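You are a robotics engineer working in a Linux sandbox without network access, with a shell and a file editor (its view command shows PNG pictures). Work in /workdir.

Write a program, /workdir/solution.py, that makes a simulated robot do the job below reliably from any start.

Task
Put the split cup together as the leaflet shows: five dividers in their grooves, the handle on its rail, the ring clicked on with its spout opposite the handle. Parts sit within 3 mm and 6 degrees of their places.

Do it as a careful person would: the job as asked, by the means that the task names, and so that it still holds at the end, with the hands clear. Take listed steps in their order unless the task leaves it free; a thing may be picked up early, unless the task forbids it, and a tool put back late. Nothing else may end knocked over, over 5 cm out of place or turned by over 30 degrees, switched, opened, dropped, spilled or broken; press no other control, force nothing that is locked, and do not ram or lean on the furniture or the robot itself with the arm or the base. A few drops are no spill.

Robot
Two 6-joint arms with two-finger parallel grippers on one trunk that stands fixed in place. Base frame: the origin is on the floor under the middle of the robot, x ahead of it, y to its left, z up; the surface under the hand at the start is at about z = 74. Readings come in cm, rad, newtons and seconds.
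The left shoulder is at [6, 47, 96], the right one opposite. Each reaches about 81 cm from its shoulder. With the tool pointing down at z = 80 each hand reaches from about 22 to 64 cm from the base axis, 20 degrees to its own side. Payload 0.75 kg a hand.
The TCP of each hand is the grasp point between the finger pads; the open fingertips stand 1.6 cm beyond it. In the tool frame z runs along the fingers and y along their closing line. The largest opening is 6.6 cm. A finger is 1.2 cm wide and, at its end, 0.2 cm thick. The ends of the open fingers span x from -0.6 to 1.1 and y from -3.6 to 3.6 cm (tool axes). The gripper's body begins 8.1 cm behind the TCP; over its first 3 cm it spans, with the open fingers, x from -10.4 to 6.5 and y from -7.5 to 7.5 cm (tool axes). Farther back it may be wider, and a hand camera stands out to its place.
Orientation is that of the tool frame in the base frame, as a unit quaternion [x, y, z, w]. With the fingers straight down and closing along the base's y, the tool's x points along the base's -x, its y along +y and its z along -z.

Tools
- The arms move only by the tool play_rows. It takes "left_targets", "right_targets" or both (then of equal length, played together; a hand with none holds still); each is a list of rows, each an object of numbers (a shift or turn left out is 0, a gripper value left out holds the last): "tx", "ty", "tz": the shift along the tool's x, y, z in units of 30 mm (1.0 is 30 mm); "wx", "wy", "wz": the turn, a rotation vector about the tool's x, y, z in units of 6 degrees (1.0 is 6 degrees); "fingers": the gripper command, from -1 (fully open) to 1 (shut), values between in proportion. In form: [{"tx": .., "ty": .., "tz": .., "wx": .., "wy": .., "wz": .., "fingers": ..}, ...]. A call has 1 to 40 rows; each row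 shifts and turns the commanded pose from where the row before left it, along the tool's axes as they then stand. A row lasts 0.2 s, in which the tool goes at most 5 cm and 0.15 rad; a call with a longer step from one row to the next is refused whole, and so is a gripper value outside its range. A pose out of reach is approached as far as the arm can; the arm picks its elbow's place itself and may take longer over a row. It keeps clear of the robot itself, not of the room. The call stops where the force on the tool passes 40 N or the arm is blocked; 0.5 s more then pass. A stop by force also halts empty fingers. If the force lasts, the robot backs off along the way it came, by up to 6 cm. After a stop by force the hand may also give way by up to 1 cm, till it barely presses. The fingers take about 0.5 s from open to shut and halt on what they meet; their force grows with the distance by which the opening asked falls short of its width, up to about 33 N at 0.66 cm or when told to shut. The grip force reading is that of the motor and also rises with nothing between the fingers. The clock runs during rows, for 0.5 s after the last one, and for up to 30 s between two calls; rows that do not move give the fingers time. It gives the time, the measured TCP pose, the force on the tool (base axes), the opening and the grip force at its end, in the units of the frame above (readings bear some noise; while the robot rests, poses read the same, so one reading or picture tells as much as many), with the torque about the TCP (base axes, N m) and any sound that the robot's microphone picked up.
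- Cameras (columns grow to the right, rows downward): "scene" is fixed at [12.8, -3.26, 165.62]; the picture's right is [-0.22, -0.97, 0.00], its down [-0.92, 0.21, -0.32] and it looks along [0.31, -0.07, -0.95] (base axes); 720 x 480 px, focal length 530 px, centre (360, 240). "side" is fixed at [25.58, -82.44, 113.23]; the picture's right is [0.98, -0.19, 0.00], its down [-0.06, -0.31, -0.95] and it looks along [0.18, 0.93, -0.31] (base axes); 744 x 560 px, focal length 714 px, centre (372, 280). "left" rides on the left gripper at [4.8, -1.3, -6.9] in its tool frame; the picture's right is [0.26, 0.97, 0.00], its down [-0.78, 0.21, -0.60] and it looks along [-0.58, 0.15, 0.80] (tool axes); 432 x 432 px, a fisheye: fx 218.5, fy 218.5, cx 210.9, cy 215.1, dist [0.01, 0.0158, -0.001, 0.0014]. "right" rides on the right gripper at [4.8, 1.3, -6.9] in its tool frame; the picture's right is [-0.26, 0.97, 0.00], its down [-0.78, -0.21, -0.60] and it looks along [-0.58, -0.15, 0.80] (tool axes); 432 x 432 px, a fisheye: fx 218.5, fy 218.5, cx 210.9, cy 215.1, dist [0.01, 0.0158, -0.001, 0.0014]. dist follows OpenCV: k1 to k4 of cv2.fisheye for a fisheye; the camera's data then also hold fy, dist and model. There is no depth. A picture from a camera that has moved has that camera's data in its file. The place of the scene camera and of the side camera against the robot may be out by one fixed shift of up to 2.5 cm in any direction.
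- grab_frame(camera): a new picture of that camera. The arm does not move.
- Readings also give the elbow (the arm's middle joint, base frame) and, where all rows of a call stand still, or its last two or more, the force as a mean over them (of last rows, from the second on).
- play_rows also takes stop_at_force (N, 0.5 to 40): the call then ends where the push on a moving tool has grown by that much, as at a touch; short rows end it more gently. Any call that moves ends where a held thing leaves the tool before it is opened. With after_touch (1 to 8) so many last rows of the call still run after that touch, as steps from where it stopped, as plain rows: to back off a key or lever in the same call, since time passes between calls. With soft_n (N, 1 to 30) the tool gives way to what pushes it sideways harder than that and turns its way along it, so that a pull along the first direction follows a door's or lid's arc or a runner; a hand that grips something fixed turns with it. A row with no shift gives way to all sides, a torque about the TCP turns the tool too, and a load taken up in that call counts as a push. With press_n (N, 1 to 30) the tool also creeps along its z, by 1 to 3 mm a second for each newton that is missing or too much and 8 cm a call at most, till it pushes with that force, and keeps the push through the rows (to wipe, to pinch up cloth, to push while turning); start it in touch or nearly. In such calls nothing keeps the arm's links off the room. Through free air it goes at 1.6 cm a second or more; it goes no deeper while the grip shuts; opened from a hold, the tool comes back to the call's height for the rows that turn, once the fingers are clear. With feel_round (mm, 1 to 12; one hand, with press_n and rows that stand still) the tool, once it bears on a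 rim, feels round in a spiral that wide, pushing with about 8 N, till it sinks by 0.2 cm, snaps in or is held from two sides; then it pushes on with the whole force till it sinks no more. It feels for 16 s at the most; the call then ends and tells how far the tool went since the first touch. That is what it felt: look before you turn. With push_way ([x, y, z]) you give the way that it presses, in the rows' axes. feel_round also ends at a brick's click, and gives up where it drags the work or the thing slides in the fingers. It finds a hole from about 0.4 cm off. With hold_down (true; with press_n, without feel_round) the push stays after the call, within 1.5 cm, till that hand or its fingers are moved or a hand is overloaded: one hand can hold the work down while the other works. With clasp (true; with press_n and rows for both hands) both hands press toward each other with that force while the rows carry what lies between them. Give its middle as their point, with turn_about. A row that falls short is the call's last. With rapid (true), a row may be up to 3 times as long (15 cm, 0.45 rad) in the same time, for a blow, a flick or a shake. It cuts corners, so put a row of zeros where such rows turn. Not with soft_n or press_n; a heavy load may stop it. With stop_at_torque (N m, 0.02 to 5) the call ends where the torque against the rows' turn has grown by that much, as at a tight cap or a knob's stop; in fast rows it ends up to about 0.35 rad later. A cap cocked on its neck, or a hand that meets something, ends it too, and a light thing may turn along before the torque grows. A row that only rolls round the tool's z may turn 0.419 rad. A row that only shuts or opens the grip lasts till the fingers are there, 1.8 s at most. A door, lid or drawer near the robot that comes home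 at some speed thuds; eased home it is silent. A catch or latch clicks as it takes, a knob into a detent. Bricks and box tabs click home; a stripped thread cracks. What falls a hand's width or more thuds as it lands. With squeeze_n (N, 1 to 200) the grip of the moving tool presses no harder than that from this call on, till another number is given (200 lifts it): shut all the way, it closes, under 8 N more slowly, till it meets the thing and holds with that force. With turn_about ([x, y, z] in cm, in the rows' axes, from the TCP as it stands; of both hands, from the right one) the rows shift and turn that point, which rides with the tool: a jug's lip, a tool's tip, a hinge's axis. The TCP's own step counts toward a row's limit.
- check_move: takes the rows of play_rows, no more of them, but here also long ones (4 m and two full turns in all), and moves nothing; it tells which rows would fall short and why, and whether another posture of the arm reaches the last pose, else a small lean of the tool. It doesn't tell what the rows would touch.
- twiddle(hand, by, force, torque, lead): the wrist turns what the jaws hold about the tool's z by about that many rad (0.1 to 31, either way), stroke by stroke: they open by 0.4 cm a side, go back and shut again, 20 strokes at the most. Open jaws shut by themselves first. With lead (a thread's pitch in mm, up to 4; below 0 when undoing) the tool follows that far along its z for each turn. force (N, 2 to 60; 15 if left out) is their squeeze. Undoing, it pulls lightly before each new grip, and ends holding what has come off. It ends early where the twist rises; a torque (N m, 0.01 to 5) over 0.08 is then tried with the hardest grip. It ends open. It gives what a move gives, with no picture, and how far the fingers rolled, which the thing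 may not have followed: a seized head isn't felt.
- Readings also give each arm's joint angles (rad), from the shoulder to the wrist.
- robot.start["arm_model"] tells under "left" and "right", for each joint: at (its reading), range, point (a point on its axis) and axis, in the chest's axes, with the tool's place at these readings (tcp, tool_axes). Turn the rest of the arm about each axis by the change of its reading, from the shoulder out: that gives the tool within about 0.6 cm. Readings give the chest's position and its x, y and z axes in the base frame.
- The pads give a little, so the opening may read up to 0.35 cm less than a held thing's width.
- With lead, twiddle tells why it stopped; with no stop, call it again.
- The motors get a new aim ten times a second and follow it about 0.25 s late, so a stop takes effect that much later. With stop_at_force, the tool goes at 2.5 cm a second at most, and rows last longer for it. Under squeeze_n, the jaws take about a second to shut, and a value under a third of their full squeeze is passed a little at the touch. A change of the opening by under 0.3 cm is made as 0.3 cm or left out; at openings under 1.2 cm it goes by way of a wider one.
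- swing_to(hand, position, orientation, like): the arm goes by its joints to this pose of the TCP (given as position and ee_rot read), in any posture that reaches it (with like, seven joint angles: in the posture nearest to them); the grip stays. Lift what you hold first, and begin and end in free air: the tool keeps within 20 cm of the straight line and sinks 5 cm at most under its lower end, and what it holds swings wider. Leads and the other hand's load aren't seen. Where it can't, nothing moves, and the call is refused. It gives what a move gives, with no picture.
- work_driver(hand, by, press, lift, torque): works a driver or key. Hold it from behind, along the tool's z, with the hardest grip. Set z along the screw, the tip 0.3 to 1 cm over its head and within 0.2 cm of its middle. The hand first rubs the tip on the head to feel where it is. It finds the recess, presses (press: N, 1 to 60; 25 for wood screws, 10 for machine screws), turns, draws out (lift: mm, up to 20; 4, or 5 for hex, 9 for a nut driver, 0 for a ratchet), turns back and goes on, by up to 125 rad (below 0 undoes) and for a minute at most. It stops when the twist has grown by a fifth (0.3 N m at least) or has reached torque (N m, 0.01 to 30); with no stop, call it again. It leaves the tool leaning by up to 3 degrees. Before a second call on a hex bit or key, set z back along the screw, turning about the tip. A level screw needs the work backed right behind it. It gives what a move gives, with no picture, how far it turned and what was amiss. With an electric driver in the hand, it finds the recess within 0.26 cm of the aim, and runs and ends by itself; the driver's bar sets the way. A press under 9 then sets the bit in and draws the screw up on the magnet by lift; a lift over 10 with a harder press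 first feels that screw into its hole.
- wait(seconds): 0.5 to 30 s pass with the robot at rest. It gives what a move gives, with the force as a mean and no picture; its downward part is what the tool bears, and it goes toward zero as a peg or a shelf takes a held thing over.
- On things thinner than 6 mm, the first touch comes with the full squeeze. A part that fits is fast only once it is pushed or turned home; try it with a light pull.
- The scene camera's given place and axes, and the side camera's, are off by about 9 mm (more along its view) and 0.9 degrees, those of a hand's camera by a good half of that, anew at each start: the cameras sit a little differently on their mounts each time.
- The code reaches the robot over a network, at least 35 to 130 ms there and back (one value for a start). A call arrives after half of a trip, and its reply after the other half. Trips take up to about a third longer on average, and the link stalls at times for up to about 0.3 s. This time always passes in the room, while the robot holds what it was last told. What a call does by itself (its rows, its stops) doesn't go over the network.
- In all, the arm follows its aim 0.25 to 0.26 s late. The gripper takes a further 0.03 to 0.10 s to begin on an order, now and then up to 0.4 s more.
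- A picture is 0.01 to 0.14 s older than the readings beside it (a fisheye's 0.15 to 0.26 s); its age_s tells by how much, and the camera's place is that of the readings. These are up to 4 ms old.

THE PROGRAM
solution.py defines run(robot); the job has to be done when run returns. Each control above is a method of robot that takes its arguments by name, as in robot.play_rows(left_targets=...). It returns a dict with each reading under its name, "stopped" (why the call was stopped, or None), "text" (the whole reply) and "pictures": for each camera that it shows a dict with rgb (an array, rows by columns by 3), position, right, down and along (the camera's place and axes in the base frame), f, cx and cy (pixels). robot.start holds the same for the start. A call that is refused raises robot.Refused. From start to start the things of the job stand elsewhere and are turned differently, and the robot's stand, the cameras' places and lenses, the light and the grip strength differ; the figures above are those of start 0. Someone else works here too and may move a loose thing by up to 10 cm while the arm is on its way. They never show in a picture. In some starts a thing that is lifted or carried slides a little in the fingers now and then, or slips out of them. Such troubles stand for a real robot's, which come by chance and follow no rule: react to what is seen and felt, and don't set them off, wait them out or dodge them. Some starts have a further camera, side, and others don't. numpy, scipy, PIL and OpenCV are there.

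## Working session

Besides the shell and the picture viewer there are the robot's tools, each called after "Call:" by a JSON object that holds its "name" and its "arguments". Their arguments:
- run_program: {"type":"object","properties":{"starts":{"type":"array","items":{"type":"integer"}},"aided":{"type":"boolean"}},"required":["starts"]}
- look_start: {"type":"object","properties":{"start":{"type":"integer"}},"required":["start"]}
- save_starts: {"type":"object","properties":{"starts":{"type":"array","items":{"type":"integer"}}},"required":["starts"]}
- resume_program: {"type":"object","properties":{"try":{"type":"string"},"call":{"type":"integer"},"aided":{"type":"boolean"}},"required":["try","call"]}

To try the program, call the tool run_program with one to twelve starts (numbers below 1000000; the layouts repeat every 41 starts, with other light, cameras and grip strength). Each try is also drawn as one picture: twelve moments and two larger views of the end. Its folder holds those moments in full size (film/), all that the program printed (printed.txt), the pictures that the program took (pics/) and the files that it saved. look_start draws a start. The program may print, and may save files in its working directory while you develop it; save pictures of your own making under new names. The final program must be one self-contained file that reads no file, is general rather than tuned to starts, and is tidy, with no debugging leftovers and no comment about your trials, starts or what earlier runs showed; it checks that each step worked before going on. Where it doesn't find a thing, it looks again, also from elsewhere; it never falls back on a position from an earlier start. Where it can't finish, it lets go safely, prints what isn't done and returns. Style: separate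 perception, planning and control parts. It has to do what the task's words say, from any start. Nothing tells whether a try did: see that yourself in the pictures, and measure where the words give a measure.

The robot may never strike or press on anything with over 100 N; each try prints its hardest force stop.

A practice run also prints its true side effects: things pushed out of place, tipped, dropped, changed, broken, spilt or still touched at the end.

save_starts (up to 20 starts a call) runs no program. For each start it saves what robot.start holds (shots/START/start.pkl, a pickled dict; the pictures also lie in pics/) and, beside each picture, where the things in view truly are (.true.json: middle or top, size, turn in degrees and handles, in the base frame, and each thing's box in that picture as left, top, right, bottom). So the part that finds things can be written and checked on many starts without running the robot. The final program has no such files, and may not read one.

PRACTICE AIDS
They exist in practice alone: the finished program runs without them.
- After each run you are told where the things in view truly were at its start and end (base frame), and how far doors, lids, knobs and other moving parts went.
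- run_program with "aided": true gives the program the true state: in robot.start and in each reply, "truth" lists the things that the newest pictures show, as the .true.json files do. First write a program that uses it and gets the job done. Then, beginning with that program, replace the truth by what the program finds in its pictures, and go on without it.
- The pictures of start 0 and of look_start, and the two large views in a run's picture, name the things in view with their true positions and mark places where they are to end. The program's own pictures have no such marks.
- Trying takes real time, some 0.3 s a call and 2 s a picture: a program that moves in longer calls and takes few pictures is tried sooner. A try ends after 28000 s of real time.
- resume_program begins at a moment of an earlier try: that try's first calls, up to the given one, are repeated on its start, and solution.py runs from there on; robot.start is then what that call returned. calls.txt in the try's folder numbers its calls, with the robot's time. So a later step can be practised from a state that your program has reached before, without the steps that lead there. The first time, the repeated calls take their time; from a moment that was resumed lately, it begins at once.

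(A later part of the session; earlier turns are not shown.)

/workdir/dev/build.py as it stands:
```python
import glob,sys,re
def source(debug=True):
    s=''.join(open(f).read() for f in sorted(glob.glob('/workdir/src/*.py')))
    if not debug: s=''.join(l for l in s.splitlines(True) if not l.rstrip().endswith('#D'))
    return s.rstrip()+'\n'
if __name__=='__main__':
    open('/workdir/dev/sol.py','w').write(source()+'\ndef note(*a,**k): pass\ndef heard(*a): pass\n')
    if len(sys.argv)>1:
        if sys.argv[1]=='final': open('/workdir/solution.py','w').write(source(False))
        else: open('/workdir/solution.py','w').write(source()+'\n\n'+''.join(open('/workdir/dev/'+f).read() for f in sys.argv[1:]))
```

```bash
cd /workdir; cat src/20_perception* src/30_kin*
```

```text
# ======================================================================================
# Perception
# ======================================================================================

WOOD_TINT = np.array([0.22, -0.36])     # log(red / green), log(blue / green) of the table top
BLACK_LEVEL = 12.0
DISC = cv2.getStructuringElement(cv2.MORPH_ELLIPSE, (13, 13))


def tint_of(rgb):
    logs = np.log(rgb + BLACK_LEVEL)
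    return np.stack([logs[..., 0] - logs[..., 1], logs[..., 2] - logs[..., 1]], -1)


class Picture:
    """A camera picture with its lens, its colours balanced so that the table looks standard."""

    def __init__(self, data, pose, gains=(1, 1, 1)):
        self.pose = pose
        self.focal, self.centre = np.array([data["f"], data.get("fy", data["f"])]), np.array([data["cx"], data["cy"]])
        self.fisheye = np.asarray(data["dist"], float) if data.get("model") == "fisheye" else None
        self.rgb = cv2.GaussianBlur(data["rgb"] * np.float32(gains), (0, 0), 0.6)
        self.blockers = []              # (shape, pose in the camera's frame) of what hides things
        self._maps = {}

    def _stretch(self, angle):
        return np.polyval(np.r_[self.fisheye[::-1], 1], angle * angle)

    def project(self, points):
        """Pixels of points given in the camera's frame."""
        if self.fisheye is None:
            return points[..., :2] / np.maximum(points[..., 2:], 1e-3) * self.focal + self.centre
        radius = norm(points[..., :2]) + 1e-9
        angle = np.arctan2(radius, points[..., 2])
        return points[..., :2] * (angle * self._stretch(angle) / radius)[..., None] * self.focal + self.centre

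    def rays(self, pixels):
        flat = (pixels - self.centre) / self.focal
        if self.fisheye is None:
            return unit(np.concatenate([flat, np.ones_like(flat[..., :1])], -1))
        angle = radius = norm(flat) + 1e-9
        for _ in range(8):
            angle = radius / self._stretch(angle)
        return np.concatenate([flat * (np.sin(angle) / radius)[..., None], np.cos(angle)[..., None]], -1)

    def on_level(self, pixels, height):
        """Where the pixels' rays meet a level plane, in the base frame."""
        rays, origin = self.rays(pixels) @ self.pose[:3, :3].T, self.pose[:3, 3]
        return origin + rays * ((height - origin[2]) / np.minimum(rays[..., 2:], -0.05))

    def inside(self, pixels, margin=4):
        size = np.array(self.rgb.shape[1::-1])
        within = ((pixels > margin) & (pixels < size - 1 - margin)).all(-1)
        if self.fisheye is not None:
            within &= norm((pixels - self.centre) / self.focal) < 1.07
        return within

    def nearest_blocker(self, rays):
        depths = [shape.depth(pose, rays) for shape, pose in self.blockers]
        return np.min(depths + [np.full(rays.shape[:-1], np.inf)], axis=0)

    def pixel_grid(self, step):
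        height, width = self.rgb.shape[:2]
        return np.stack(np.meshgrid(np.arange(0, width, step), np.arange(0, height, step)), -1).astype(float)

    def table_gains(self):
        """Channel gains that give the table top its standard colour."""
        pixels = self.pixel_grid(3)
        spots, rgb = self.on_level(pixels, TABLE), self.rgb[::3, ::3]
        chosen = self.inside(pixels) & (np.abs(spots[..., 0] - 42) < 16) & (np.abs(spots[..., 1]) < 45)
        chosen &= (rgb[..., 0] > 0.4 * np.percentile(rgb[..., 0], 85)) & (tint_of(rgb)[..., 1] < -0.15)
        if chosen.sum() < 200:
            return np.ones(3)
        green = 150.0
        standard = (green + BLACK_LEVEL) * np.exp([WOOD_TINT[0], 0, WOOD_TINT[1]]) - BLACK_LEVEL
        return standard / np.median(rgb[chosen], axis=0)

    def likeness(self, colour):
        """For each pixel, from 0 to 1, how much it looks like this colour."""
        if not self._maps:
            red, blue = np.moveaxis(tint_of(self.rgb), -1, 0)
            light, pale = self.rgb.max(-1), self.rgb.min(-1)
            lit = soft_step(light, 32, 8)
            self._maps = {
                "teal": soft_step(red, -0.12, -0.15) * soft_step(blue, 0.33, -0.1) * lit,
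                "blue": soft_step(blue, 0.0, 0.25) * lit,
                "red": soft_step(red, 0.6, 0.15) * lit,
                "yellow": soft_step(blue, -0.7, -0.4) * soft_step(red, 0.6, -0.1) * lit,
                "white": soft_step(blue, -0.24, 0.06) * soft_step(blue, 0.25, -0.06)
                * soft_step(np.abs(red), 0.25, -0.06) * soft_step(light, 70, 15),
                "wood": soft_step(np.abs(blue - WOOD_TINT[1] + 0.1), 0.27, -0.04)
                * soft_step(np.abs(red - WOOD_TINT[0]), 0.16, -0.04) * soft_step(light, 75, 10),
                "black": soft_step(light, 70, -20),
                "pale": pale,
                "vivid": light - pale,
                "rim": soft_step(np.log(pale + 20) - np.log(cv2.morphologyEx(pale, cv2.MORPH_OPEN, DISC) + 20), 0.2, 0.1)
                * soft_step(blue, -0.3, 0.08),
            }
            self._maps["not teal"] = 1 - self._maps["teal"]
            self._maps["not wood"] = (1 - self._maps["wood"]) * soft_step(light, 70, 15)
        return self._maps[colour]


def sample(image, pixels):
    """The image at fractional pixels, which come as a 2-D array of points."""
    pixels = pixels.astype(np.float32)
    return cv2.remap(image, pixels[..., 0], pixels[..., 1], cv2.INTER_CUBIC, borderMode=cv2.BORDER_REPLICATE)


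@dataclass
class Traces:
    """Points on lines of a shape, as the picture would show them."""
    points: np.ndarray
    pixels: np.ndarray
    normals: np.ndarray

    def __getitem__(self, chosen):
        return Traces(self.points[chosen], self.pixels[chosen], self.normals[chosen])

    def __len__(self):
        return len(self.points)

    def across(self, offsets):
        """Pixels at these distances across each line."""
        return self.pixels[:, None] + np.atleast_2d(offsets)[..., None] * self.normals[:, None]


def trace(picture, shape, pose, points, tangents, margin=3.0):
    """The points of a shape that nothing hides; its pose is given in the camera's frame."""
    spots = apply(pose, points)
    pixels = picture.project(spots)
    along = picture.project(apply(pose, points + 0.01 * tangents)) - pixels
    lines = Traces(points, pixels, unit(along[:, ::-1]) * [1, -1])
    end_on = norm(along) < 0.0012 * picture.focal[0] / norm(spots)
    lines = lines[picture.inside(pixels) & ~end_on & (shape.depth(pose, unit(spots)) > norm(spots) - 0.08)]
    free = picture.nearest_blocker(picture.rays(lines.across([-margin, 0, margin]))).min(1)
    return lines[free > norm(apply(pose, lines.points)) - 0.1]


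def outline(picture, shape, pose, stride=1):
    """The visible outline of a shape, with normals that point out of it."""
    lines = trace(picture, shape, pose, shape.points[::stride], shape.tangents[::stride])
    covered = np.isfinite(shape.depth(pose, picture.rays(lines.across([-2.5, -0.3, 0.3, 2.5]))))
    ahead, behind = ~covered[:, 2:].any(1), ~covered[:, :2].any(1)
    lines.normals[behind] *= -1
    return lines[ahead != behind]


@dataclass
class Cues:
    """For each traced point, places across its line where the picture shows such a line."""
    lines: Traces
    offsets: np.ndarray
    scores: np.ndarray
    noise: float = 1.0


SCAN_STEP = 0.5


def scan_offsets(reach):
    return np.arange(-reach - SCAN_STEP, reach + 1.5 * SCAN_STEP, SCAN_STEP)


def peaks(lines, offsets, response, score, noise=1.0):
    """The local maxima of a response across each line, to a fraction of a pixel."""
    before, here, after = response[:, :-2], response[:, 1:-1], response[:, 2:]
    is_peak = (here > before) & (here >= after)
    fraction = 0.5 * (before - after) / np.minimum(before - 2 * here + after, -1e-9)
    return Cues(lines, offsets[1:-1] + SCAN_STEP * fraction.clip(-1, 1), is_peak * score[:, 1:-1], noise)


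def outline_cues(picture, shape, pose, reach):
    """Places where the shape's colour ends."""
    lines = outline(picture, shape, pose)
    if not len(lines):
        return []
    offsets, likeness = scan_offsets(reach), picture.likeness(shape.colour)
    change = norm(sample(picture.rgb, lines.across(offsets + 0.6)) - sample(picture.rgb, lines.across(offsets - 0.6)))
    ending = sample(likeness, lines.across(offsets - 1.4)) - sample(likeness, lines.across(offsets + 1.8))
    return [peaks(lines, offsets, change, soft_step(ending, 0.25, 0.15) * change / (change + 8))]


def rim_cues(picture, pose, reach):
    """Places where the cup's bright rim ends, on its outside and on its inside."""
    offsets, pale, found = scan_offsets(reach), picture.likeness("pale"), []
    for radius, outward in ((CUP_RADIUS, 1.01), (CUP_BORE, 0.99)):
        lines = trace(picture, CUP, pose, *circle(radius, CUP_HEIGHT, 0.3))
        if len(lines):
            away = picture.project(apply(pose, lines.points * [outward, outward, 1])) - lines.pixels
            lines.normals *= np.sign((away * lines.normals).sum(1))[:, None]
            drop = sample(pale, lines.across(offsets - 0.6)) - sample(pale, lines.across(offsets + 0.6))
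            on_rim = sample(picture.likeness("rim"), lines.across(offsets - 1.2))
            found.append(peaks(lines, offsets, drop, on_rim * drop.clip(0) / (np.abs(drop) + 10)))
    return found


def groove_points(grooves):
    return np.array([(end * RIB_END[colour], side * GROOVE_OFFSET[colour], z)
                     for colour, side in grooves for end in BOTH for z in np.arange(3.0, 7.5, 0.4)]).reshape(-1, 3)


def faces_camera(points, pose):
    """Which groove points the camera sees from the front; only there does a groove show as a dark line."""
    toward = inverse(pose)[:3, 3] - points
    ahead = -toward[:, 0] * np.sign(points[:, 0])
    return ahead > np.maximum(1.3 * np.abs(toward[:, 1]), 0.2 * toward[:, 2])


def groove_depth(picture, middles, ribs):
    """How clearly the picture shows a dark line between two light ribs that have dark gaps beside them."""
    def shade(steps):
        return np.mean([np.log(sample(picture.likeness("pale"), middles + step * ribs) + 20) for step in steps], axis=0)

    return shade(BOTH) - np.maximum(shade([0]), shade([-2.6, 2.6]))


def groove_cues(picture, pose, reach, grooves):
    points = groove_points(grooves)
    points = points[faces_camera(points, pose)]
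    lines = trace(picture, CUP, pose, points, np.tile(Z, (len(points), 1)))
    if not len(lines):
        return []
    offsets = scan_offsets(reach)
    rib = ((picture.project(apply(pose, lines.points + 0.27 * Y)) - lines.pixels) * lines.normals).sum(1)
    depth = groove_depth(picture, lines.across(offsets), (rib[:, None] * lines.normals)[:, None])
    return [peaks(lines, offsets, depth, depth.clip(0) / (np.abs(depth) + 0.05), noise=1.5)]


def top_cues(picture, shape, pose, reach):
    """Places where a divider's top edge shows as a vivid line; its faces only mirror what is round them."""
    along = np.arange(0.15, RIB_END[shape.colour], 0.3)
    points = np.array([(end * x, 0, DIVIDER_HEIGHT) for x in along for end in BOTH])
    lines = trace(picture, shape, pose, points, np.tile(X, (len(points), 1)))
    if not len(lines):
        return []
    offsets, vivid = scan_offsets(reach), picture.likeness("vivid")
    half = np.abs(((picture.project(apply(pose, lines.points + DIVIDER_THICKNESS / 2 * Y)) - lines.pixels) * lines.normals).sum(1))
    before, here, after = (sample(vivid, lines.across(offsets + side * (half[:, None] + 1.5))) for side in (-1, 0, 1))
    ridge = here - (before + after) / 2
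    coloured = sample(picture.likeness(shape.colour), lines.across(offsets))
    return [peaks(lines, offsets, ridge, soft_step(coloured, 0.35, 0.15) * ridge.clip(0) / (np.abs(ridge) + 5))]


def part_cues(picture, shape, pose, reach):
    """Lines of a part that sits in the cup."""
    return (top_cues if shape in DIVIDERS.values() else outline_cues)(picture, shape, pose, reach)


def cup_cues(picture, pose, reach, empty_grooves, parts):
    """The cup's rim, its empty grooves and the parts that it holds."""
    others = picture.blockers
    placed = [(shape, pose @ seat) for shape, seat in parts]
    picture.blockers = others + placed
    found = rim_cues(picture, pose, reach) + groove_cues(picture, pose, reach, empty_grooves)
    for index, (shape, seat) in enumerate(parts):
        picture.blockers = others + [(CUP, pose)] + placed[:index] + placed[index + 1:]
        for cues in part_cues(picture, shape, pose @ seat, reach):
            cues.lines.points, cues.noise = apply(seat, cues.lines.points), 1.5
            found.append(cues)
    picture.blockers = others
    return found


CUP_WALL = Shape("white", CUP.solids[:1])
CUP_YAWS = np.arange(360) * DEG


def cup_yaw_votes(picture, pose, empty_grooves, parts):
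    """The evidence for each further turn of a cup whose rim is known."""
    turns = np.array([pose @ turn(Z, yaw) for yaw in CUP_YAWS])

    def seen(points):
        spots = np.asarray(points) @ turns[:, :3, :3].transpose(0, 2, 1) + turns[:, None, :3, 3]
        pixels, rays = picture.project(spots), unit(spots)
        free = np.minimum(CUP_WALL.depth(pose, rays), picture.nearest_blocker(rays)) > norm(spots) - 0.1
        return pixels, free & picture.inside(pixels)

    votes = np.zeros(len(CUP_YAWS))
    if empty_grooves:
        points = groove_points(empty_grooves)
        pixels, visible = seen(points)
        visible &= np.array([faces_camera(points, turned) for turned in turns])
        depth = groove_depth(picture, pixels, seen(points + 0.27 * Y)[0] - pixels)
        votes += (np.tanh(depth / 0.1) * visible).sum(1) / 20
    for shape, seat in parts:
        if shape is not RING:
            top = apply(seat, shape.filling([shape.high[2] - 0.1], 0.5))
            pixels, visible = seen(top)
            votes += 2 * ((sample(picture.likeness(shape.colour), pixels) - 0.3) * visible).mean(1)
    rail = [(x, y, 1.2) for x in (6.05, 6.25) for y in np.arange(-1, 1.1, 0.25)]
    rail += [(5.8, y, z) for y in np.arange(-0.6, 0.7, 0.2) for z in (4.0, 5.5, 7.0)]
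    pixels, visible = seen(rail)
    unlike_wood = sample(picture.likeness("not wood"), pixels) * visible
    beside = np.maximum(np.roll(unlike_wood, 25, 0), np.roll(unlike_wood, -25, 0))
    visible &= np.roll(visible, 25, 0) & np.roll(visible, -25, 0)
    return votes + 3 * ((unlike_wood - beside - 0.1) * visible).mean(1)


def lead_of(votes):
    """How far the best turn is ahead of all turns that aren't near it."""
    ranked = np.roll(votes, -votes.argmax())
    return ranked[0] - ranked[8:-7].max()


def candidates(picture, marks, centre, radius, yaws, count=1, allowed=None):
    """Upright poses on the table, best first, at which a thing's marks fall on their colours.

    marks: pairs of a colour and points, at a few heights, in the thing's frame.
    allowed: tells for points of the table whether the thing may stand there.
    """
    cell = 0.25
    pad = int(max(norm(points[:, :2]).max() for _, points in marks) / cell) + 2
    size = 2 * int(radius / cell) + 1
    steps = cell * (np.arange(size + 2 * pad) - size // 2 - pad)
    ground = np.stack(np.meshgrid(steps + centre[0], steps + centre[1], [TABLE], indexing="ij"), -1)[:, :, 0]
    layers = {}
    for colour, height in {(colour, z) for colour, points in marks for z in points[:, 2]}:
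        pixels = picture.project(apply(inverse(picture.pose), ground + height * Z))
        shown = np.maximum(picture.likeness(colour), 0.3 * picture.likeness("black"))
        layer = np.where(picture.inside(pixels), sample(shown, pixels), np.float32(0.25))
        layers[colour, height] = cv2.GaussianBlur(layer + cv2.dilate(layer, np.ones((3, 3))), (0, 0), 0.8) / 2
    scores = np.zeros((len(yaws), size, size), np.float32)
    for score, yaw in zip(scores, yaws):
        for colour, points in marks:
            for (i, j), height in zip(np.rint(apply(turn(Z, yaw), points)[:, :2] / cell).astype(int) + pad, points[:, 2]):
                score += layers[colour, height][i:i + size, j:j + size]
    scores /= sum(len(points) for _, points in marks)
    if allowed:
        scores *= allowed(ground[pad:-pad, pad:-pad])
    found = []
    for _ in range(count):
        k, i, j = np.unravel_index(scores.argmax(), scores.shape)
        found.append((float(scores[k, i, j]), upright(*ground[i + pad, j + pad], yaws[k])))
        scores[np.abs(wrap(yaws - yaws[k])) < 35 * DEG, max(i - 10, 0):i + 11, max(j - 10, 0):j + 11] = 0
    return found


CUP_MARKS = [("rim", circle((CUP_RADIUS + CUP_BORE) / 2, CUP_HEIGHT, 0.4)[0])]
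HANDLE_MARKS = [("teal", HANDLE.filling([0.3, 2.0, 3.7, 5.5], 0.48)), ("not teal", circle(4.6, 3.0, 1.0)[0])]
RING_MARKS = [("teal", RING.filling([1.02, 1.5], 0.55))]
LEAFLET_MARKS = [
    ("not wood", np.array([(x, -9.65 + 0.53 * z, z) for z in (0.8, 4, 8, 12) for x in np.linspace(-20.2, 20.2, 12)])),
    ("wood", np.array([(x, -10.6, 0) for x in np.linspace(-20, 20, 24)]
                      + [(22.2 * side, y, 0) for side in BOTH for y in np.arange(-10, -6, 0.5)]))]


def rack_marks(slots):
    return [(colour, DIVIDERS[colour].filling([4.0, 6.0, 7.6], 1.0) + (0, RACK_PITCH * slot, RACK_FLOOR))
            for colour, slot in slots]


def table_outline(picture):
    """The convex patch of the table that the picture shows."""
    wood = cv2.morphologyEx((picture.likeness("wood") > 0.5).astype(np.uint8), cv2.MORPH_OPEN, np.ones((7, 7)))
    patches = cv2.findContours(wood, cv2.RETR_EXTERNAL, cv2.CHAIN_APPROX_SIMPLE)[0]
    spots = picture.on_level(max(patches, key=cv2.contourArea)[:, 0].astype(float), TABLE)
    return Convex(np.vstack([spots - 100 * Z, spots + 100 * Z]))


@dataclass
class Fit:
    """A shape's pose in the camera's frame, and how well the picture bears it out."""
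    pose: np.ndarray
    information: np.ndarray     # inverse covariance of a twist about the pivot, from the picture alone
    support: float              # share of the expected lines that were found
    count: int                  # number of points found

    def merit(self):
        return self.support * self.count / (self.count + 10)

    def is_sound(self):
        return self.support > 0.55 and self.count >= 25


def fit(picture, shape, guess, slack, reach=8.0, cues=None, prior=None):
    """Moves a shape from a guess till its lines lie on the picture's.

    slack: the standard deviations of the prior pose (the guess, unless given), as a twist about the pivot.
    """
    pivot, pose = shift(*shape.pivot), guess
    prior = guess if prior is None else prior
    stiffness = np.diag(np.asarray(slack, float) ** -2.0)
    result = Fit(guess, np.zeros((6, 6)), 0.0, 0)
    for stage_reach in [r for r in (reach, reach / 2) if r > 3] + [3.0, 2.0]:
        found = cues(picture, pose, stage_reach) if cues else outline_cues(picture, shape, pose, stage_reach)
        if not found:
            return result
        points, pixels, normals = (np.vstack([getattr(c.lines, key) for c in found])
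                                   for key in ("points", "pixels", "normals"))
        offsets, scores = np.vstack([c.offsets for c in found]), np.vstack([c.scores for c in found])
        noise = np.concatenate([np.full(len(c.lines), c.noise) for c in found])
        rows = np.arange(len(points))

        def across(trial):
            return ((picture.project(apply(trial, points)) - pixels) * normals).sum(1)

        for spread in np.geomspace(stage_reach * 0.7, max(0.6, stage_reach / 6), 6):
            now = across(pose)
            rating = scores * np.exp(-0.25 * ((offsets - now[:, None]) / spread) ** 2)
            best = rating.argmax(1)
            error = offsets[rows, best] - now
            weight = scores[rows, best] / (1 + (error / spread) ** 2) ** 2 / noise ** 2
            slope = np.stack([across(pose @ pivot @ from_twist(1e-4 * axis) @ inverse(pivot)) - now
                              for axis in np.eye(6)], 1) / 1e-4
            information = slope.T @ (slope * weight[:, None]) / (2 * spread) ** 2
            pull = slope.T @ (weight * error) / (2 * spread) ** 2
            strain = to_twist(inverse(prior @ pivot) @ pose @ pivot)
            step = np.linalg.solve(information + stiffness, pull - stiffness @ strain)
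            pose = pose @ pivot @ from_twist(step) @ inverse(pivot)
        hits = (scores[rows, best] > 0.2) & (np.abs(error) < 1.2)
        result = Fit(pose, information, float(np.average(hits, weights=noise ** -2)), int(hits.sum()))
    return result


# ======================================================================================
# Arm model and estimation
# ======================================================================================

SIDE = {"left": -1, "right": 1}
UPPER_ARM, FOREARM, HAND_LENGTH = np.array([6.0, 0, 30.0]), 30.0, 19.97
JOINT_LOW = np.array([-3.054, -1.815, 0.035, -3.054, -1.833, -3.054])
JOINT_HIGH = np.array([3.054, 1.222, 3.107, 3.054, 2.199, 3.054])
POINTING_DOWN = frame(np.diag([-1.0, 1, -1]))


def shoulder(hand):
    return np.array([6.0, -47.0 * SIDE[hand], 96.0])


def links(hand, joints):
    """The frames after each joint, and last the tool's."""
    side = SIDE[hand]
    axes = (side * Z, Y, Y, side * Z, Y, side * Z)
    arms = (shoulder(hand), (0, 0, 0), UPPER_ARM, FOREARM * Z, (0, 0, 0), (0, 0, 0))
    frames = [np.eye(4)]
    for rotation, arm in zip(Rotation.from_rotvec(np.array(axes) * joints[:, None]).as_matrix(), arms):
        frames.append(frames[-1] @ frame(rotation, arm))
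    return frames[1:] + [frames[-1] @ shift(z=HAND_LENGTH)]


def tool_pose(hand, joints):
    return links(hand, joints)[-1]


def joints_for(hand, poses):
    """Joint angles, elbow up, for one or many poses of the tool; a pose too far off gives a straight elbow."""
    side, upper = SIDE[hand], norm(UPPER_ARM)
    wrist = poses[..., :3, 3] - HAND_LENGTH * poses[..., :3, 2] - shoulder(hand)
    kink = np.arctan2(UPPER_ARM[0], UPPER_ARM[2])
    bend = np.arccos(np.clip((norm(wrist) ** 2 - upper ** 2 - FOREARM ** 2) / (2 * upper * FOREARM), -1, 1))
    azimuth = np.arctan2(wrist[..., 1], wrist[..., 0])
    lift = np.arctan2(norm(wrist[..., :2]), wrist[..., 2]) \
        - np.arctan2(FOREARM * np.sin(bend), upper + FOREARM * np.cos(bend))
    forearm = Rotation.from_euler("ZY", np.stack([azimuth, lift + bend], -1))
    rest = forearm.inv().as_matrix() @ poses[..., :3, :3]
    return np.stack([side * azimuth, lift - kink, bend + kink, side * np.arctan2(rest[..., 1, 2], rest[..., 0, 2]),
                     np.arccos(np.clip(rest[..., 2, 2], -1, 1)), side * np.arctan2(rest[..., 2, 1], -rest[..., 2, 0])], -1)


def nominal_mount(hand):
    """The hand camera's place in the tool's frame."""
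    side = SIDE[hand]
    axes = np.array([[-0.2565 * side, 0.9665, 0], [-0.776, -0.206 * side, -0.596], [-0.5768, -0.153 * side, 0.8024]])
    return frame(Rotation.from_matrix(axes.T).as_matrix(), (4.79, 1.27 * side, -6.94))


def reading_error(hand, joints, errors):
    """True minus read joint angles: fixed offsets, and sag under the hand's weight."""
    frames = links(hand, joints)
    weight_at = apply(frames[5], 8 * Z)
    axes = (frames[1][:3, 1], frames[2][:3, 1], SIDE[hand] * frames[3][:3, 2], frames[4][:3, 1])
    torques = [np.cross(Z, weight_at - joint[:3, 3]) @ axis / 30 for joint, axis in zip(frames[1:], axes)]
    return errors[:6] + np.r_[0, errors[6:] * torques, 0]


class Estimator:
    """A Kalman filter over the reading errors of both arms and the poses of the things."""

    ERROR_SPREAD = np.array([0.025, 0.03, 0.03, 0.06, 0.06, 0.06, 0.015, 0.02, 0.02, 0.02])
    FIT_FLOOR = np.array([0.03, 0.03, 0.03, 0.006, 0.006, 0.004])

    def __init__(self, things):
        self.errors = {hand: np.zeros(10) for hand in SIDE}
        self.mounts = {hand: nominal_mount(hand) for hand in SIDE}
        self.last_joints = {}
        sizes = [(hand, 10) for hand in SIDE] + [(thing, 6) for thing in things]
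        ends = np.cumsum([size for _, size in sizes])
        self.slots = {key: np.arange(end - size, end) for (key, size), end in zip(sizes, ends)}
        self.things = things
        self.covariance = np.diag(np.r_[self.ERROR_SPREAD, self.ERROR_SPREAD, np.ones(6 * len(things))] ** 2)

    def true_pose(self, hand, joints, errors=None):
        """Where the tool truly is at these readings."""
        return tool_pose(hand, joints + reading_error(hand, joints, self.errors[hand] if errors is None else errors))

    def readings_for(self, hand, pose):
        """The joint readings at which the tool truly has this pose."""
        joints = wanted = joints_for(hand, pose)
        for _ in range(3):
            joints = wanted - reading_error(hand, joints, self.errors[hand])
        return joints.clip(JOINT_LOW + 0.02, JOINT_HIGH - 0.02)

    def put(self, thing, pose, spread):
        """Forgets what was known of a thing's pose."""
        slot = self.slots[thing]
        thing.pose = pose
        self.covariance[slot, :] = self.covariance[:, slot] = 0
        self.covariance[slot, slot] = np.square(spread)

    def loosen(self, thing, distance, angle):
        """Allows for the thing having slid on the table."""
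        slot = self.slots[thing]
        self.covariance[slot, slot] += np.square([distance, distance, 0, 0, 0, angle])

    def moved_to(self, hand, joints):
        """What the model leaves out grows with the way that the arm has come."""
        way = np.abs(joints - self.last_joints.get(hand, joints))
        slot = self.slots[hand][:6]
        self.covariance[slot, slot] += (0.0002 + np.array([1, 1, 1, 2, 2, 2]) * 0.002 * min(norm(way), 1.5)) ** 2
        self.last_joints[hand] = joints

    def _linearised(self, hand, joints, thing):
        """The thing's pivot as the camera should see it, and how that varies with the state."""
        def seen(errors):
            return inverse(self.true_pose(hand, joints, errors) @ self.mounts[hand]) @ thing.pose @ shift(*thing.shape.pivot)

        expected, slope = seen(self.errors[hand]), np.zeros((6, len(self.covariance)))
        slope[:, self.slots[thing]] = np.eye(6)
        for column, change in zip(self.slots[hand], 1e-5 * np.eye(10)):
            slope[:, column] = to_twist(inverse(expected) @ seen(self.errors[hand] + change)) / 1e-5
        return expected, slope

    def doubt(self, hand, joints, thing):
        """Standard deviations of the thing's pose relative to the hand."""
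        slope = self._linearised(hand, joints, thing)[1]
        return np.sqrt(np.diag(slope @ self.covariance @ slope.T))

    def observe(self, hand, joints, thing, found):
        """Takes in a fit from the hand's camera."""
        noise = np.linalg.inv(found.information + 1e-4 * np.eye(6)) + np.diag(self.FIT_FLOOR ** 2)
        taken = np.zeros(len(self.covariance))
        for attempt in range(4):
            expected, slope = self._linearised(hand, joints, thing)
            surprise = to_twist(inverse(expected) @ found.pose @ shift(*thing.shape.pivot)) + slope @ taken
            spread = slope @ self.covariance @ slope.T + noise
            if attempt == 0 and surprise @ np.linalg.solve(spread, surprise) > 40:
                self.loosen(thing, norm(surprise[:2]), abs(surprise[5]))
                continue
            gain = self.covariance @ slope.T @ np.linalg.inv(spread)
            self._correct(gain @ surprise - taken)
            taken = gain @ surprise
        self.covariance -= gain @ spread @ gain.T

    def _correct(self, step):
        for hand in SIDE:
            self.errors[hand] += step[self.slots[hand]]
        for thing in self.things:
            if thing.pose is not None:
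                thing.pose = thing.pose @ about(thing.shape.pivot, from_twist(step[self.slots[thing]]))
```

```bash
cd /workdir/dev; python3 build.py h_log.py; (python3 fake.py '[2]' '[1,2,3,4]' a; python3 fake.py '[11]' '[1,2,3,4]' a) & (python3 fake.py '[38]' '[1,2,3,4]' a;  python3 fake.py '[8,20]' '[1]' a); wait
```

```text
2 1 False moved ring cL*0.3 bL0.5 yL0.6 yL0.9 rL0.4 rL0.5 the handle can't be brought to the cup [32.0, 2.0] -58 11s
38 1 False moved handle cR*0.5 bL2.3 yR0.8 yL1.7 rR0.9 rL2.1 the handle can't be brought to the cup [38.0, -8.0] -44 12s
2 2 False moved cup cL*1.8 bL0.6 yL0.5 yL0.9 rL0.7 rL0.5 the handle can't be brought to the cup [33.0, 2.0] -61 11s
38 2 False moved handle cR*0.5 bL2.0 yR0.8 yL1.3 rR0.9 rL2.0 the handle can't be brought to the cup [38.0, -8.0] -42 12s
2 3 False moved handle cL*0.4 bL0.9 yL0.5 yL0.9 rL0.5 rL1.1 the handle can't be brought to the cup [33.0, 0.0] -72 10s
2 4 True moved handle cL*0.3 bL0.4 yL0.5 yL0.9 rL0.4 rL0.5 hR1.5 rR0.3 [32.0, -0.0] -58 3s
bad 3
38 3 False moved ring cL*3.4 bL0.3 yL0.2 yL0.3 rL0.3 hL*2.9 hL0.6 the ring can't be brought to the cup [46.0, 29.0] 0 13s
11 1 False moved ring cL*2.1 bL0.8 yL0.8 yL1.3 rL0.7 rL0.8 hR1.6 the ring can't be brought to the cup [40.0, 9.0] -89 9s
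38 4 False moved rack cR*0.4 bL1.4 yR0.9 the yellow divider can't be brought to the cup [38.0, -10.0] -61 10s
bad 4
11 2 True moved cup cL*1.6 bL0.6 yL0.7 yL1.1 rL0.6 rL0.7 hR2.0 cR*0.4 rR0.5 [42.0, -9.0] -89 4s
8 1 False moved cup cR*1.0 cR*0.2 bL2.7 yR0.8 cR*0.1 yL2.3 rL1.5 rR1.9 cR*0.2 the handle can't be brought to the cup [53.0, -32.0] -18 9s
11 3 False moved cup cR*1.4 bL1.1 yL1.3 yL1.6 rL1.3 rL1.4 the handle can't be brought to the cup [38.0, -5.0] -61 9s
11 4 True moved cup cL*3.6 bL1.0 yL1.0 yL1.5 rL1.0 hR2.3 cL*1.0 rR0.7 [39.0, -4.0] -106 4s
bad 2
20 1 False moved cup bR1.2 yR1.2 yR1.8 rR1.5 rR1.4 hR*0.1 the handle can't be brought to the cup hR*0.0 the handle can't be brought to the cup hR*0.0 the handle can't be brought to the cup hR*0.0 the handle can't be brought to the cup hR*0.0 the handle can't be brought to the cup hR*0.0 the handle can't be brought to the cup [50.0, -15.0] -41 14s
bad 2
```

Call:
{"name": "run_program", "arguments": {"starts": [0,2,3,4,6,7,8,9,10,11,13,24], "aided": true}}

```text
start 0: the program ran to its end; ended at 448 s after 262 calls; force stops 0; side effects: none; picture: runs/021_start0/film.png
truly, at the start (base frame, cm): split cup middle [35.2, -11.7, 78.2], turned -19.0 degrees; blue divider middle [38.4, 7.7, 78.5], turned -112.0 degrees; yellow divider middle [46.3, 4.4, 78.5], turned -112.0 degrees; yellow divider middle [30.8, 10.8, 78.5], turned -112.0 degrees; red divider middle [34.5, 9.3, 78.5], turned -112.0 degrees; red divider middle [42.3, 6.1, 78.5], turned -112.0 degrees; cup handle middle [47.2, -7.8, 76.9], turned 14.0 degrees; spout ring middle [42.1, -28.7, 75.3], turned 179.0 degrees; divider rack middle [38.5, 7.7, 75.1], turned -112.0 degrees; split cup leaflet middle [70.7, -7.2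, 87.3], turned -70.0 degrees
truly, at the end (base frame, cm): split cup middle [36.8, -11.8, 78.2], turned -18.0 degrees; blue divider middle [36.2, -11.6, 78.4], turned 162.0 degrees; yellow divider middle [35.7, -13.2, 78.4], turned 162.0 degrees; yellow divider middle [36.7, -10.0, 78.4], turned 162.0 degrees; red divider middle [37.2, -8.5, 78.4], turned 162.0 degrees; red divider middle [35.3, -14.8, 78.4], turned 163.0 degrees; cup handle middle [43.5, -13.9, 78.1], turned -18.0 degrees; spout ring middle [35.3, -11.3, 83.1], turned -18.0 degrees; red painting middle [32.6, 55.0, 74.8], turned -96.0 degrees; purple painting middle [45.6, 55.0, 74.8], turned -82.0 degrees; hub disc middle [50.6, -73.5, 74.7], turned -90.0 degrees; spindle knob middle [57.6, -67.5, 74.9], turned -90.0 degrees
trouble: the ring has to be taken another way
calls 262 t 448.2 cpu 39

start 2: the program ran to its end; ended at 580 s after 313 calls; force stops 0; side effects: none; picture: runs/021_start2/film.png
truly, at the start (base frame, cm): split cup middle [50.2, 5.1, 78.2], turned 23.0 degrees; blue divider middle [52.4, 20.3, 78.5], turned -92.0 degrees; yellow divider middle [61.0, 20.0, 78.5], turned -92.0 degrees; yellow divider middle [44.2, 20.7, 78.5], turned -92.0 degrees; red divider middle [48.2, 20.5, 78.5], turned -92.0 degrees; red divider middle [56.6, 20.2, 78.5], turned -92.0 degrees; cup handle middle [38.1, -1.6, 76.9], turned 159.0 degrees; spout ring middle [44.6, -15.7, 75.3], turned -67.0 degrees; divider rack middle [52.5, 20.3, 75.1], turned -92.0 degrees; red painting middle [37.6, 60.0, 74.8], turned -96.0 degrees; purple painting middle [50.6, 60.0, 74.8], turned -82.0 degrees
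truly, at the end (base frame, cm): split cup middle [32.6, 1.2, 78.2], turned -64.0 degrees; blue divider middle [32.3, 1.8, 78.4], turned -64.0 degrees; yellow divider middle [30.7, 1.0, 78.4], turned -64.0 degrees; yellow divider middle [33.9, 2.5, 78.4], turned -64.0 degrees; red divider middle [29.3, 0.4, 78.4], turned -64.0 degrees; red divider middle [35.3, 3.2, 78.4], turned -64.0 degrees; cup handle middle [35.6, -5.2, 78.1], turned -64.0 degrees; spout ring middle [31.9, 2.6, 83.1], turned -65.0 degrees; red painting middle [37.6, 60.0, 74.8], turned -96.0 degrees; purple painting middle [50.6, 60.0, 74.8], turned -82.0 degrees; hub disc middle [55.6, -68.5, 74.7], turned -90.0 degrees
calls 313 t 580.1 cpu 46

start 3: the program ran to its end; ended at 495 s after 300 calls; force stops 0; side effects: none; picture: runs/021_start3/film.png
truly, at the start (base frame, cm): split cup middle [38.9, 3.4, 78.2], turned 37.0 degrees; blue divider middle [30.5, 24.9, 78.5], turned -63.0 degrees; yellow divider middle [38.2, 28.7, 78.5], turned -63.0 degrees; yellow divider middle [23.2, 21.2, 78.5], turned -63.0 degrees; red divider middle [26.7, 23.0, 78.5], turned -63.0 degrees; red divider middle [34.2, 26.8, 78.5], turned -63.0 degrees; cup handle middle [51.3, 15.4, 76.9], turned 139.0 degrees; spout ring middle [37.6, -14.8, 75.3], turned 163.0 degrees; purple painting middle [40.6, 60.0, 74.8], turned -82.0 degrees; divider rack middle [30.6, 24.9, 75.1], turned -63.0 degrees; red painting middle [27.6, 60.0, 74.8], turned -96.0 degrees; split cup leaflet middle [67.9, 3.5, 87.3], turned -86.0 degrees
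truly, at the end (base frame, cm): split cup middle [26.9, -1.4, 78.2], turned 124.0 degrees; blue divider middle [27.3, -2.0, 78.4], turned -56.0 degrees; yellow divider middle [25.8, -2.9, 78.4], turned -56.0 degrees; yellow divider middle [28.6, -1.0, 78.4], turned -56.0 degrees; red divider middle [29.9, 0.0, 78.4], turned -55.0 degrees; red divider middle [24.5, -3.8, 78.4], turned -56.0 degrees; cup handle middle [22.9, 4.4, 78.1], turned 124.0 degrees; spout ring middle [27.8, -2.7, 83.1], turned 124.0 degrees; red painting middle [27.6, 60.0, 74.8], turned -96.0 degrees; purple painting middle [40.6, 60.0, 74.8], turned -82.0 degrees; hub disc middle [45.6, -68.5, 74.7], turned -90.0 degrees; spindle knob middle [52.6, -62.5, 74.9], turned -90.0 degrees; divider rack middle [30.3, 24.9, 75.1], turned -63.0 degrees
calls 300 t 494.7 cpu 46

start 4: the program ran to its end; ended at 510 s after 284 calls; force stops 0; side effects: none; picture: runs/021_start4/film.png
truly, at the start (base frame, cm): split cup middle [39.2, 2.1, 78.2], turned -121.0 degrees; blue divider middle [29.3, 23.5, 78.5], turned -123.0 degrees; yellow divider middle [36.4, 18.7, 78.5], turned -123.0 degrees; yellow divider middle [22.4, 27.9, 78.5], turned -123.0 degrees; red divider middle [25.7, 25.8, 78.5], turned -123.0 degrees; red divider middle [32.8, 21.1, 78.5], turned -123.0 degrees; cup handle middle [26.7, -9.7, 76.9], turned -109.0 degrees; spout ring middle [30.7, -26.6, 75.3], turned 149.0 degrees; divider rack middle [29.3, 23.4, 75.1], turned -123.0 degrees; split cup leaflet middle [62.8, 0.9, 87.3], turned -97.0 degrees; purple painting middle [40.6, 60.0, 74.8], turned -82.0 degrees; orange squeeze bottle middle [78.1, 37.0, 81.9], turned -90.0 degrees; red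 painting middle [27.6, 60.0, 74.8], turned -96.0 degrees; teal squeeze bottle middle [76.6, 44.5, 81.9], turned -90.0 degrees
truly, at the end (base frame, cm): split cup middle [31.0, 3.3, 78.2], turned -54.0 degrees; blue divider middle [30.6, 3.9, 78.4], turned -54.0 degrees; yellow divider middle [32.0, 4.9, 78.4], turned -54.0 degrees; yellow divider middle [29.2, 2.9, 78.4], turned -54.0 degrees; red divider middle [27.9, 1.9, 78.4], turned -54.0 degrees; red divider middle [33.2, 5.9, 78.4], turned -54.0 degrees; cup handle middle [35.1, -2.4, 78.1], turned -54.0 degrees; spout ring middle [30.0, 4.6, 83.1], turned -54.0 degrees; red painting middle [27.6, 60.0, 74.8], turned -96.0 degrees; purple painting middle [40.6, 60.0, 74.8], turned -82.0 degrees; hub disc middle [45.6, -68.5, 74.7], turned -90.0 degrees; spindle knob middle [52.6, -62.5, 74.9], turned -90.0 degrees
calls 284 t 510.0 cpu 40

start 6: the program ran to its end; ended at 469 s after 273 calls; force stops 0; side effects: none; picture: runs/021_start6/film.png
truly, at the start (base frame, cm): split cup middle [46.7, -10.8, 78.2], turned 69.0 degrees; blue divider middle [38.7, 12.6, 78.5], turned -72.0 degrees; yellow divider middle [46.9, 15.3, 78.5], turned -72.0 degrees; yellow divider middle [30.9, 10.1, 78.5], turned -72.0 degrees; red divider middle [34.7, 11.3, 78.5], turned -72.0 degrees; red divider middle [42.7, 13.9, 78.5], turned -72.0 degrees; cup handle middle [29.7, -15.2, 76.9], turned 46.0 degrees; spout ring middle [40.2, -33.3, 75.3], turned 145.0 degrees; divider rack middle [38.8, 12.6, 75.1], turned -72.0 degrees; split cup leaflet middle [71.0, -20.9, 87.3], turned -83.0 degrees
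truly, at the end (base frame, cm): split cup middle [28.6, -3.2, 78.2], turned 119.0 degrees; blue divider middle [28.9, -3.7, 78.4], turned -61.0 degrees; yellow divider middle [30.4, -2.9, 78.4], turned -61.0 degrees; yellow divider middle [27.5, -4.6, 78.4], turned -61.0 degrees; red divider middle [26.0, -5.3, 78.4], turned -61.0 degrees; red divider middle [31.8, -2.1, 78.4], turned -61.0 degrees; cup handle middle [25.1, 2.9, 78.1], turned 119.0 degrees; spout ring middle [29.4, -4.6, 83.1], turned 118.0 degrees; red painting middle [32.6, 50.0, 74.8], turned -96.0 degrees; purple painting middle [45.6, 50.0, 74.8], turned -82.0 degrees; hub disc middle [50.6, -78.5, 74.7], turned -90.0 degrees; spindle knob middle [57.6, -72.5, 74.9], turned -90.0 degrees
calls 273 t 468.8 cpu 42

start 7: the program ran to its end; ended at 509 s after 293 calls; force stops 0; side effects: none; picture: runs/021_start7/film.png
truly, at the start (base frame, cm): split cup middle [47.7, -5.2, 78.2], turned 154.0 degrees; blue divider middle [43.8, 18.6, 78.5], turned -106.0 degrees; yellow divider middle [52.1, 16.2, 78.5], turned -106.0 degrees; yellow divider middle [36.0, 20.9, 78.5], turned -106.0 degrees; red divider middle [39.8, 19.8, 78.5], turned -106.0 degrees; red divider middle [47.9, 17.4, 78.5], turned -106.0 degrees; cup handle middle [28.7, -18.6, 76.9], turned -177.0 degrees; spout ring middle [41.1, -22.9, 75.3], turned -161.0 degrees; divider rack middle [43.9, 18.6, 75.1], turned -106.0 degrees; split cup leaflet middle [69.7, 1.1, 87.3], turned -99.0 degrees
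truly, at the end (base frame, cm): split cup middle [29.8, -4.6, 78.2], turned 115.0 degrees; blue divider middle [30.0, -5.2, 78.4], turned -65.0 degrees; yellow divider middle [28.5, -5.9, 78.4], turned -65.0 degrees; yellow divider middle [31.6, -4.5, 78.4], turned -65.0 degrees; red divider middle [33.1, -3.8, 78.4], turned -65.0 degrees; red divider middle [27.0, -6.6, 78.4], turned -65.0 degrees; cup handle middle [26.8, 1.8, 78.1], turned 115.0 degrees; spout ring middle [30.5, -6.1, 83.1], turned 115.0 degrees; red painting middle [32.6, 55.0, 74.8], turned -96.0 degrees; purple painting middle [45.6, 55.0, 74.8], turned -82.0 degrees; hub disc middle [50.6, -73.5, 74.7], turned -90.0 degrees; spindle knob middle [57.6, -67.5, 74.9], turned -90.0 degrees
calls 293 t 508.7 cpu 41

start 8: the program ran to its end; ended at 551 s after 283 calls; force stops 0; side effects: none; picture: runs/021_start8/film.png
truly, at the start (base frame, cm): split cup middle [35.5, -0.7, 78.2], turned -170.0 degrees; blue divider middle [41.4, 13.1, 78.5], turned -82.0 degrees; yellow divider middle [49.9, 14.3, 78.5], turned -82.0 degrees; yellow divider middle [33.3, 11.9, 78.5], turned -82.0 degrees; red divider middle [37.3, 12.5, 78.5], turned -82.0 degrees; red divider middle [45.6, 13.7, 78.5], turned -82.0 degrees; cup handle middle [60.2, -27.0, 76.9], turned -88.0 degrees; spout ring middle [48.7, -17.1, 75.3], turned -126.0 degrees; divider rack middle [41.5, 13.1, 75.1], turned -82.0 degrees
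truly, at the end (base frame, cm): split cup middle [37.6, -0.3, 78.2], turned -169.0 degrees; blue divider middle [38.1, -0.2, 78.4], turned 11.0 degrees; yellow divider middle [37.9, 1.5, 78.4], turned 11.0 degrees; yellow divider middle [38.5, -1.9, 78.4], turned -169.0 degrees; red divider middle [37.6, 3.0, 78.4], turned 11.0 degrees; red divider middle [38.9, -3.5, 78.4], turned 11.0 degrees; cup handle middle [30.7, -1.7, 78.1], turned -169.0 degrees; spout ring middle [39.1, 0.0, 83.1], turned -168.0 degrees; red painting middle [37.6, 50.0, 74.8], turned -96.0 degrees; purple painting middle [50.6, 50.0, 74.8], turned -82.0 degrees
calls 283 t 550.8 cpu 46

start 9: the program ran to its end; ended at 640 s after 360 calls; force stops 0; side effects: none; picture: runs/021_start9/film.png
truly, at the start (base frame, cm): split cup middle [42.2, -9.1, 78.2], turned 43.0 degrees; blue divider middle [35.8, 7.2, 78.5], turned -75.0 degrees; yellow divider middle [44.1, 9.4, 78.5], turned -75.0 degrees; yellow divider middle [27.9, 5.0, 78.5], turned -75.0 degrees; red divider middle [31.8, 6.1, 78.5], turned -75.0 degrees; red divider middle [39.9, 8.3, 78.5], turned -75.0 degrees; cup handle middle [28.8, -29.3, 76.9], turned -133.0 degrees; spout ring middle [41.0, -35.6, 75.3], turned -116.0 degrees; divider rack middle [35.9, 7.2, 75.1], turned -75.0 degrees; split cup leaflet middle [67.1, -1.1, 87.3], turned -93.0 degrees; red painting middle [32.6, 45.0, 74.8], turned -96.0 degrees; purple painting middle [45.6, 45.0, 74.8], turned -82.0 degrees
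truly, at the end (base frame, cm): split cup middle [34.4, -6.6, 78.2], turned -10.0 degrees; blue divider middle [33.7, -6.5, 78.4], turned 170.0 degrees; yellow divider middle [33.5, -8.2, 78.4], turned -10.0 degrees; yellow divider middle [34.0, -4.9, 78.4], turned 170.0 degrees; red divider middle [34.2, -3.3, 78.4], turned 170.0 degrees; red divider middle [33.2, -9.8, 78.4], turned 169.0 degrees; cup handle middle [41.3, -7.9, 78.1], turned -10.0 degrees; spout ring middle [32.8, -6.3, 83.1], turned -10.0 degrees; red painting middle [32.6, 45.0, 74.8], turned -96.0 degrees; purple painting middle [45.6, 45.0, 74.8], turned -82.0 degrees; hub disc middle [50.6, -83.5, 74.7], turned -90.0 degrees
trouble: the cup has to be taken another way
calls 360 t 639.7 cpu 62

start 10: the program ran to its end; ended at 518 s after 305 calls; force stops 0; side effects: none; picture: runs/021_start10/film.png
truly, at the start (base frame, cm): split cup middle [30.9, -9.9, 78.2], turned -133.0 degrees; blue divider middle [37.8, 11.0, 78.5], turned -109.0 degrees; yellow divider middle [46.0, 8.2, 78.5], turned -109.0 degrees; yellow divider middle [30.1, 13.7, 78.5], turned -109.0 degrees; red divider middle [33.9, 12.4, 78.5], turned -109.0 degrees; red divider middle [41.8, 9.7, 78.5], turned -109.0 degrees; cup handle middle [26.7, -26.8, 76.9], turned -44.0 degrees; spout ring middle [39.1, -26.9, 75.3], turned 73.0 degrees; divider rack middle [37.9, 11.0, 75.1], turned -109.0 degrees; split cup leaflet middle [64.0, -14.1, 87.3], turned -86.0 degrees; red painting middle [32.6, 45.0, 74.8], turned -96.0 degrees; purple painting middle [45.6, 45.0, 74.8], turned -82.0 degrees
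truly, at the end (base frame, cm): split cup middle [31.9, -3.6, 78.2], turned 114.0 degrees; blue divider middle [32.1, -4.1, 78.4], turned -66.0 degrees; yellow divider middle [30.6, -4.8, 78.4], turned -66.0 degrees; yellow divider middle [33.7, -3.5, 78.4], turned -66.0 degrees; red divider middle [35.1, -2.8, 78.4], turned -66.0 degrees; red divider middle [29.1, -5.4, 78.4], turned -66.0 degrees; cup handle middle [29.1, 2.9, 78.1], turned 114.0 degrees; spout ring middle [32.5, -5.0, 83.1], turned 114.0 degrees; red painting middle [32.6, 45.0, 74.8], turned -96.0 degrees; purple painting middle [45.6, 45.0, 74.8], turned -82.0 degrees; blue painting middle [32.6, 90.0, 74.8], turned -86.0 degrees; hub disc middle [50.6, -83.5, 74.7], turned -90.0 degrees
trouble: the ring has to be taken another way
calls 305 t 517.6 cpu 48

start 11: the program ran to its end; ended at 551 s after 309 calls; force stops 0; side effects: none; picture: runs/021_start11/film.png
truly, at the start (base frame, cm): split cup middle [52.7, 5.8, 78.2], turned 110.0 degrees; blue divider middle [53.6, 26.9, 78.5], turned -98.0 degrees; yellow divider middle [62.1, 25.7, 78.5], turned -98.0 degrees; yellow divider middle [45.4, 27.9, 78.5], turned -98.0 degrees; red divider middle [49.4, 27.4, 78.5], turned -98.0 degrees; red divider middle [57.7, 26.3, 78.5], turned -98.0 degrees; cup handle middle [40.6, -10.1, 76.9], turned 20.0 degrees; spout ring middle [56.2, -17.4, 75.3], turned -127.0 degrees; divider rack middle [53.7, 26.8, 75.1], turned -98.0 degrees; red painting middle [42.6, 60.0, 74.8], turned -96.0 degrees; purple painting middle [55.6, 60.0, 74.8], turned -82.0 degrees
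truly, at the end (base frame, cm): split cup middle [42.1, -10.3, 78.2], turned -89.0 degrees; blue divider middle [42.2, -9.6, 78.4], turned -89.0 degrees; yellow divider middle [40.4, -9.7, 78.4], turned -89.0 degrees; yellow divider middle [43.8, -9.7, 78.4], turned -89.0 degrees; red divider middle [38.8, -9.8, 78.4], turned -89.0 degrees; red divider middle [45.4, -9.6, 78.4], turned -89.0 degrees; cup handle middle [42.2, -17.4, 78.1], turned -89.0 degrees; spout ring middle [42.1, -8.7, 83.1], turned -90.0 degrees; red painting middle [42.6, 60.0, 74.8], turned -96.0 degrees; purple painting middle [55.6, 60.0, 74.8], turned -82.0 degrees; hub disc middle [60.6, -68.5, 74.7], turned -90.0 degrees
calls 309 t 551.1 cpu 49

start 13: the program ran to its end; ended at 483 s after 267 calls; force stops 0; side effects: none; picture: runs/021_start13/film.png
truly, at the start (base frame, cm): split cup middle [45.4, 7.7, 78.2], turned 85.0 degrees; blue divider middle [44.9, 25.2, 78.5], turned -94.0 degrees; yellow divider middle [53.5, 24.7, 78.5], turned -94.0 degrees; yellow divider middle [36.7, 25.8, 78.5], turned -94.0 degrees; red divider middle [40.7, 25.5, 78.5], turned -94.0 degrees; red divider middle [49.1, 25.0, 78.5], turned -94.0 degrees; cup handle middle [35.1, 9.3, 76.9], turned -82.0 degrees; spout ring middle [33.6, -9.4, 75.3], turned 36.0 degrees; divider rack middle [45.0, 25.2, 75.1], turned -94.0 degrees
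truly, at the end (base frame, cm): split cup middle [26.4, 4.1, 78.2], turned -102.0 degrees; blue divider middle [26.5, 4.6, 78.4], turned -102.0 degrees; yellow divider middle [28.2, 4.4, 78.4], turned -102.0 degrees; yellow divider middle [24.9, 5.0, 78.4], turned -102.0 degrees; red divider middle [23.3, 5.4, 78.4], turned -101.0 degrees; red divider middle [29.8, 4.1, 78.4], turned -102.0 degrees; cup handle middle [25.0, -2.8, 78.1], turned -102.0 degrees; spout ring middle [26.7, 5.6, 83.1], turned -102.0 degrees; red painting middle [27.6, 65.0, 74.8], turned -96.0 degrees; purple painting middle [40.6, 65.0, 74.8], turned -82.0 degrees; hub disc middle [45.6, -63.5, 74.7], turned -90.0 degrees; spindle knob middle [52.6, -57.5, 74.9], turned -90.0 degrees
calls 267 t 482.9 cpu 39

start 24: the program ran to its end; ended at 543 s after 318 calls; force stops 0; side effects: none; picture: runs/021_start24/film.png
truly, at the start (base frame, cm): split cup middle [41.1, -3.9, 78.2], turned 132.0 degrees; blue divider middle [47.9, 15.0, 78.5], turned -122.0 degrees; yellow divider middle [55.2, 10.4, 78.5], turned -122.0 degrees; yellow divider middle [41.0, 19.4, 78.5], turned -122.0 degrees; red divider middle [44.4, 17.3, 78.5], turned -122.0 degrees; red divider middle [51.5, 12.8, 78.5], turned -122.0 degrees; cup handle middle [57.0, -7.2, 76.9], turned -75.0 degrees; spout ring middle [35.5, -23.8, 75.3], turned 89.0 degrees; divider rack middle [48.0, 15.0, 75.1], turned -122.0 degrees; red painting middle [32.6, 50.0, 74.8], turned -96.0 degrees; purple painting middle [45.6, 50.0, 74.8], turned -82.0 degrees
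truly, at the end (base frame, cm): split cup middle [30.2, -3.6, 78.2], turned 118.0 degrees; blue divider middle [30.5, -4.2, 78.4], turned -62.0 degrees; yellow divider middle [32.0, -3.4, 78.4], turned -62.0 degrees; yellow divider middle [29.0, -5.0, 78.4], turned -62.0 degrees; red divider middle [33.4, -2.5, 78.4], turned -62.0 degrees; red divider middle [27.6, -5.7, 78.4], turned -62.0 degrees; cup handle middle [26.9, 2.6, 78.1], turned 118.0 degrees; spout ring middle [31.0, -5.0, 83.1], turned 119.0 degrees; red painting middle [32.6, 50.0, 74.8], turned -96.0 degrees; purple painting middle [45.6, 50.0, 74.8], turned -82.0 degrees; hub disc middle [50.6, -78.5, 74.7], turned -90.0 degrees
calls 318 t 543.4 cpu 44
```

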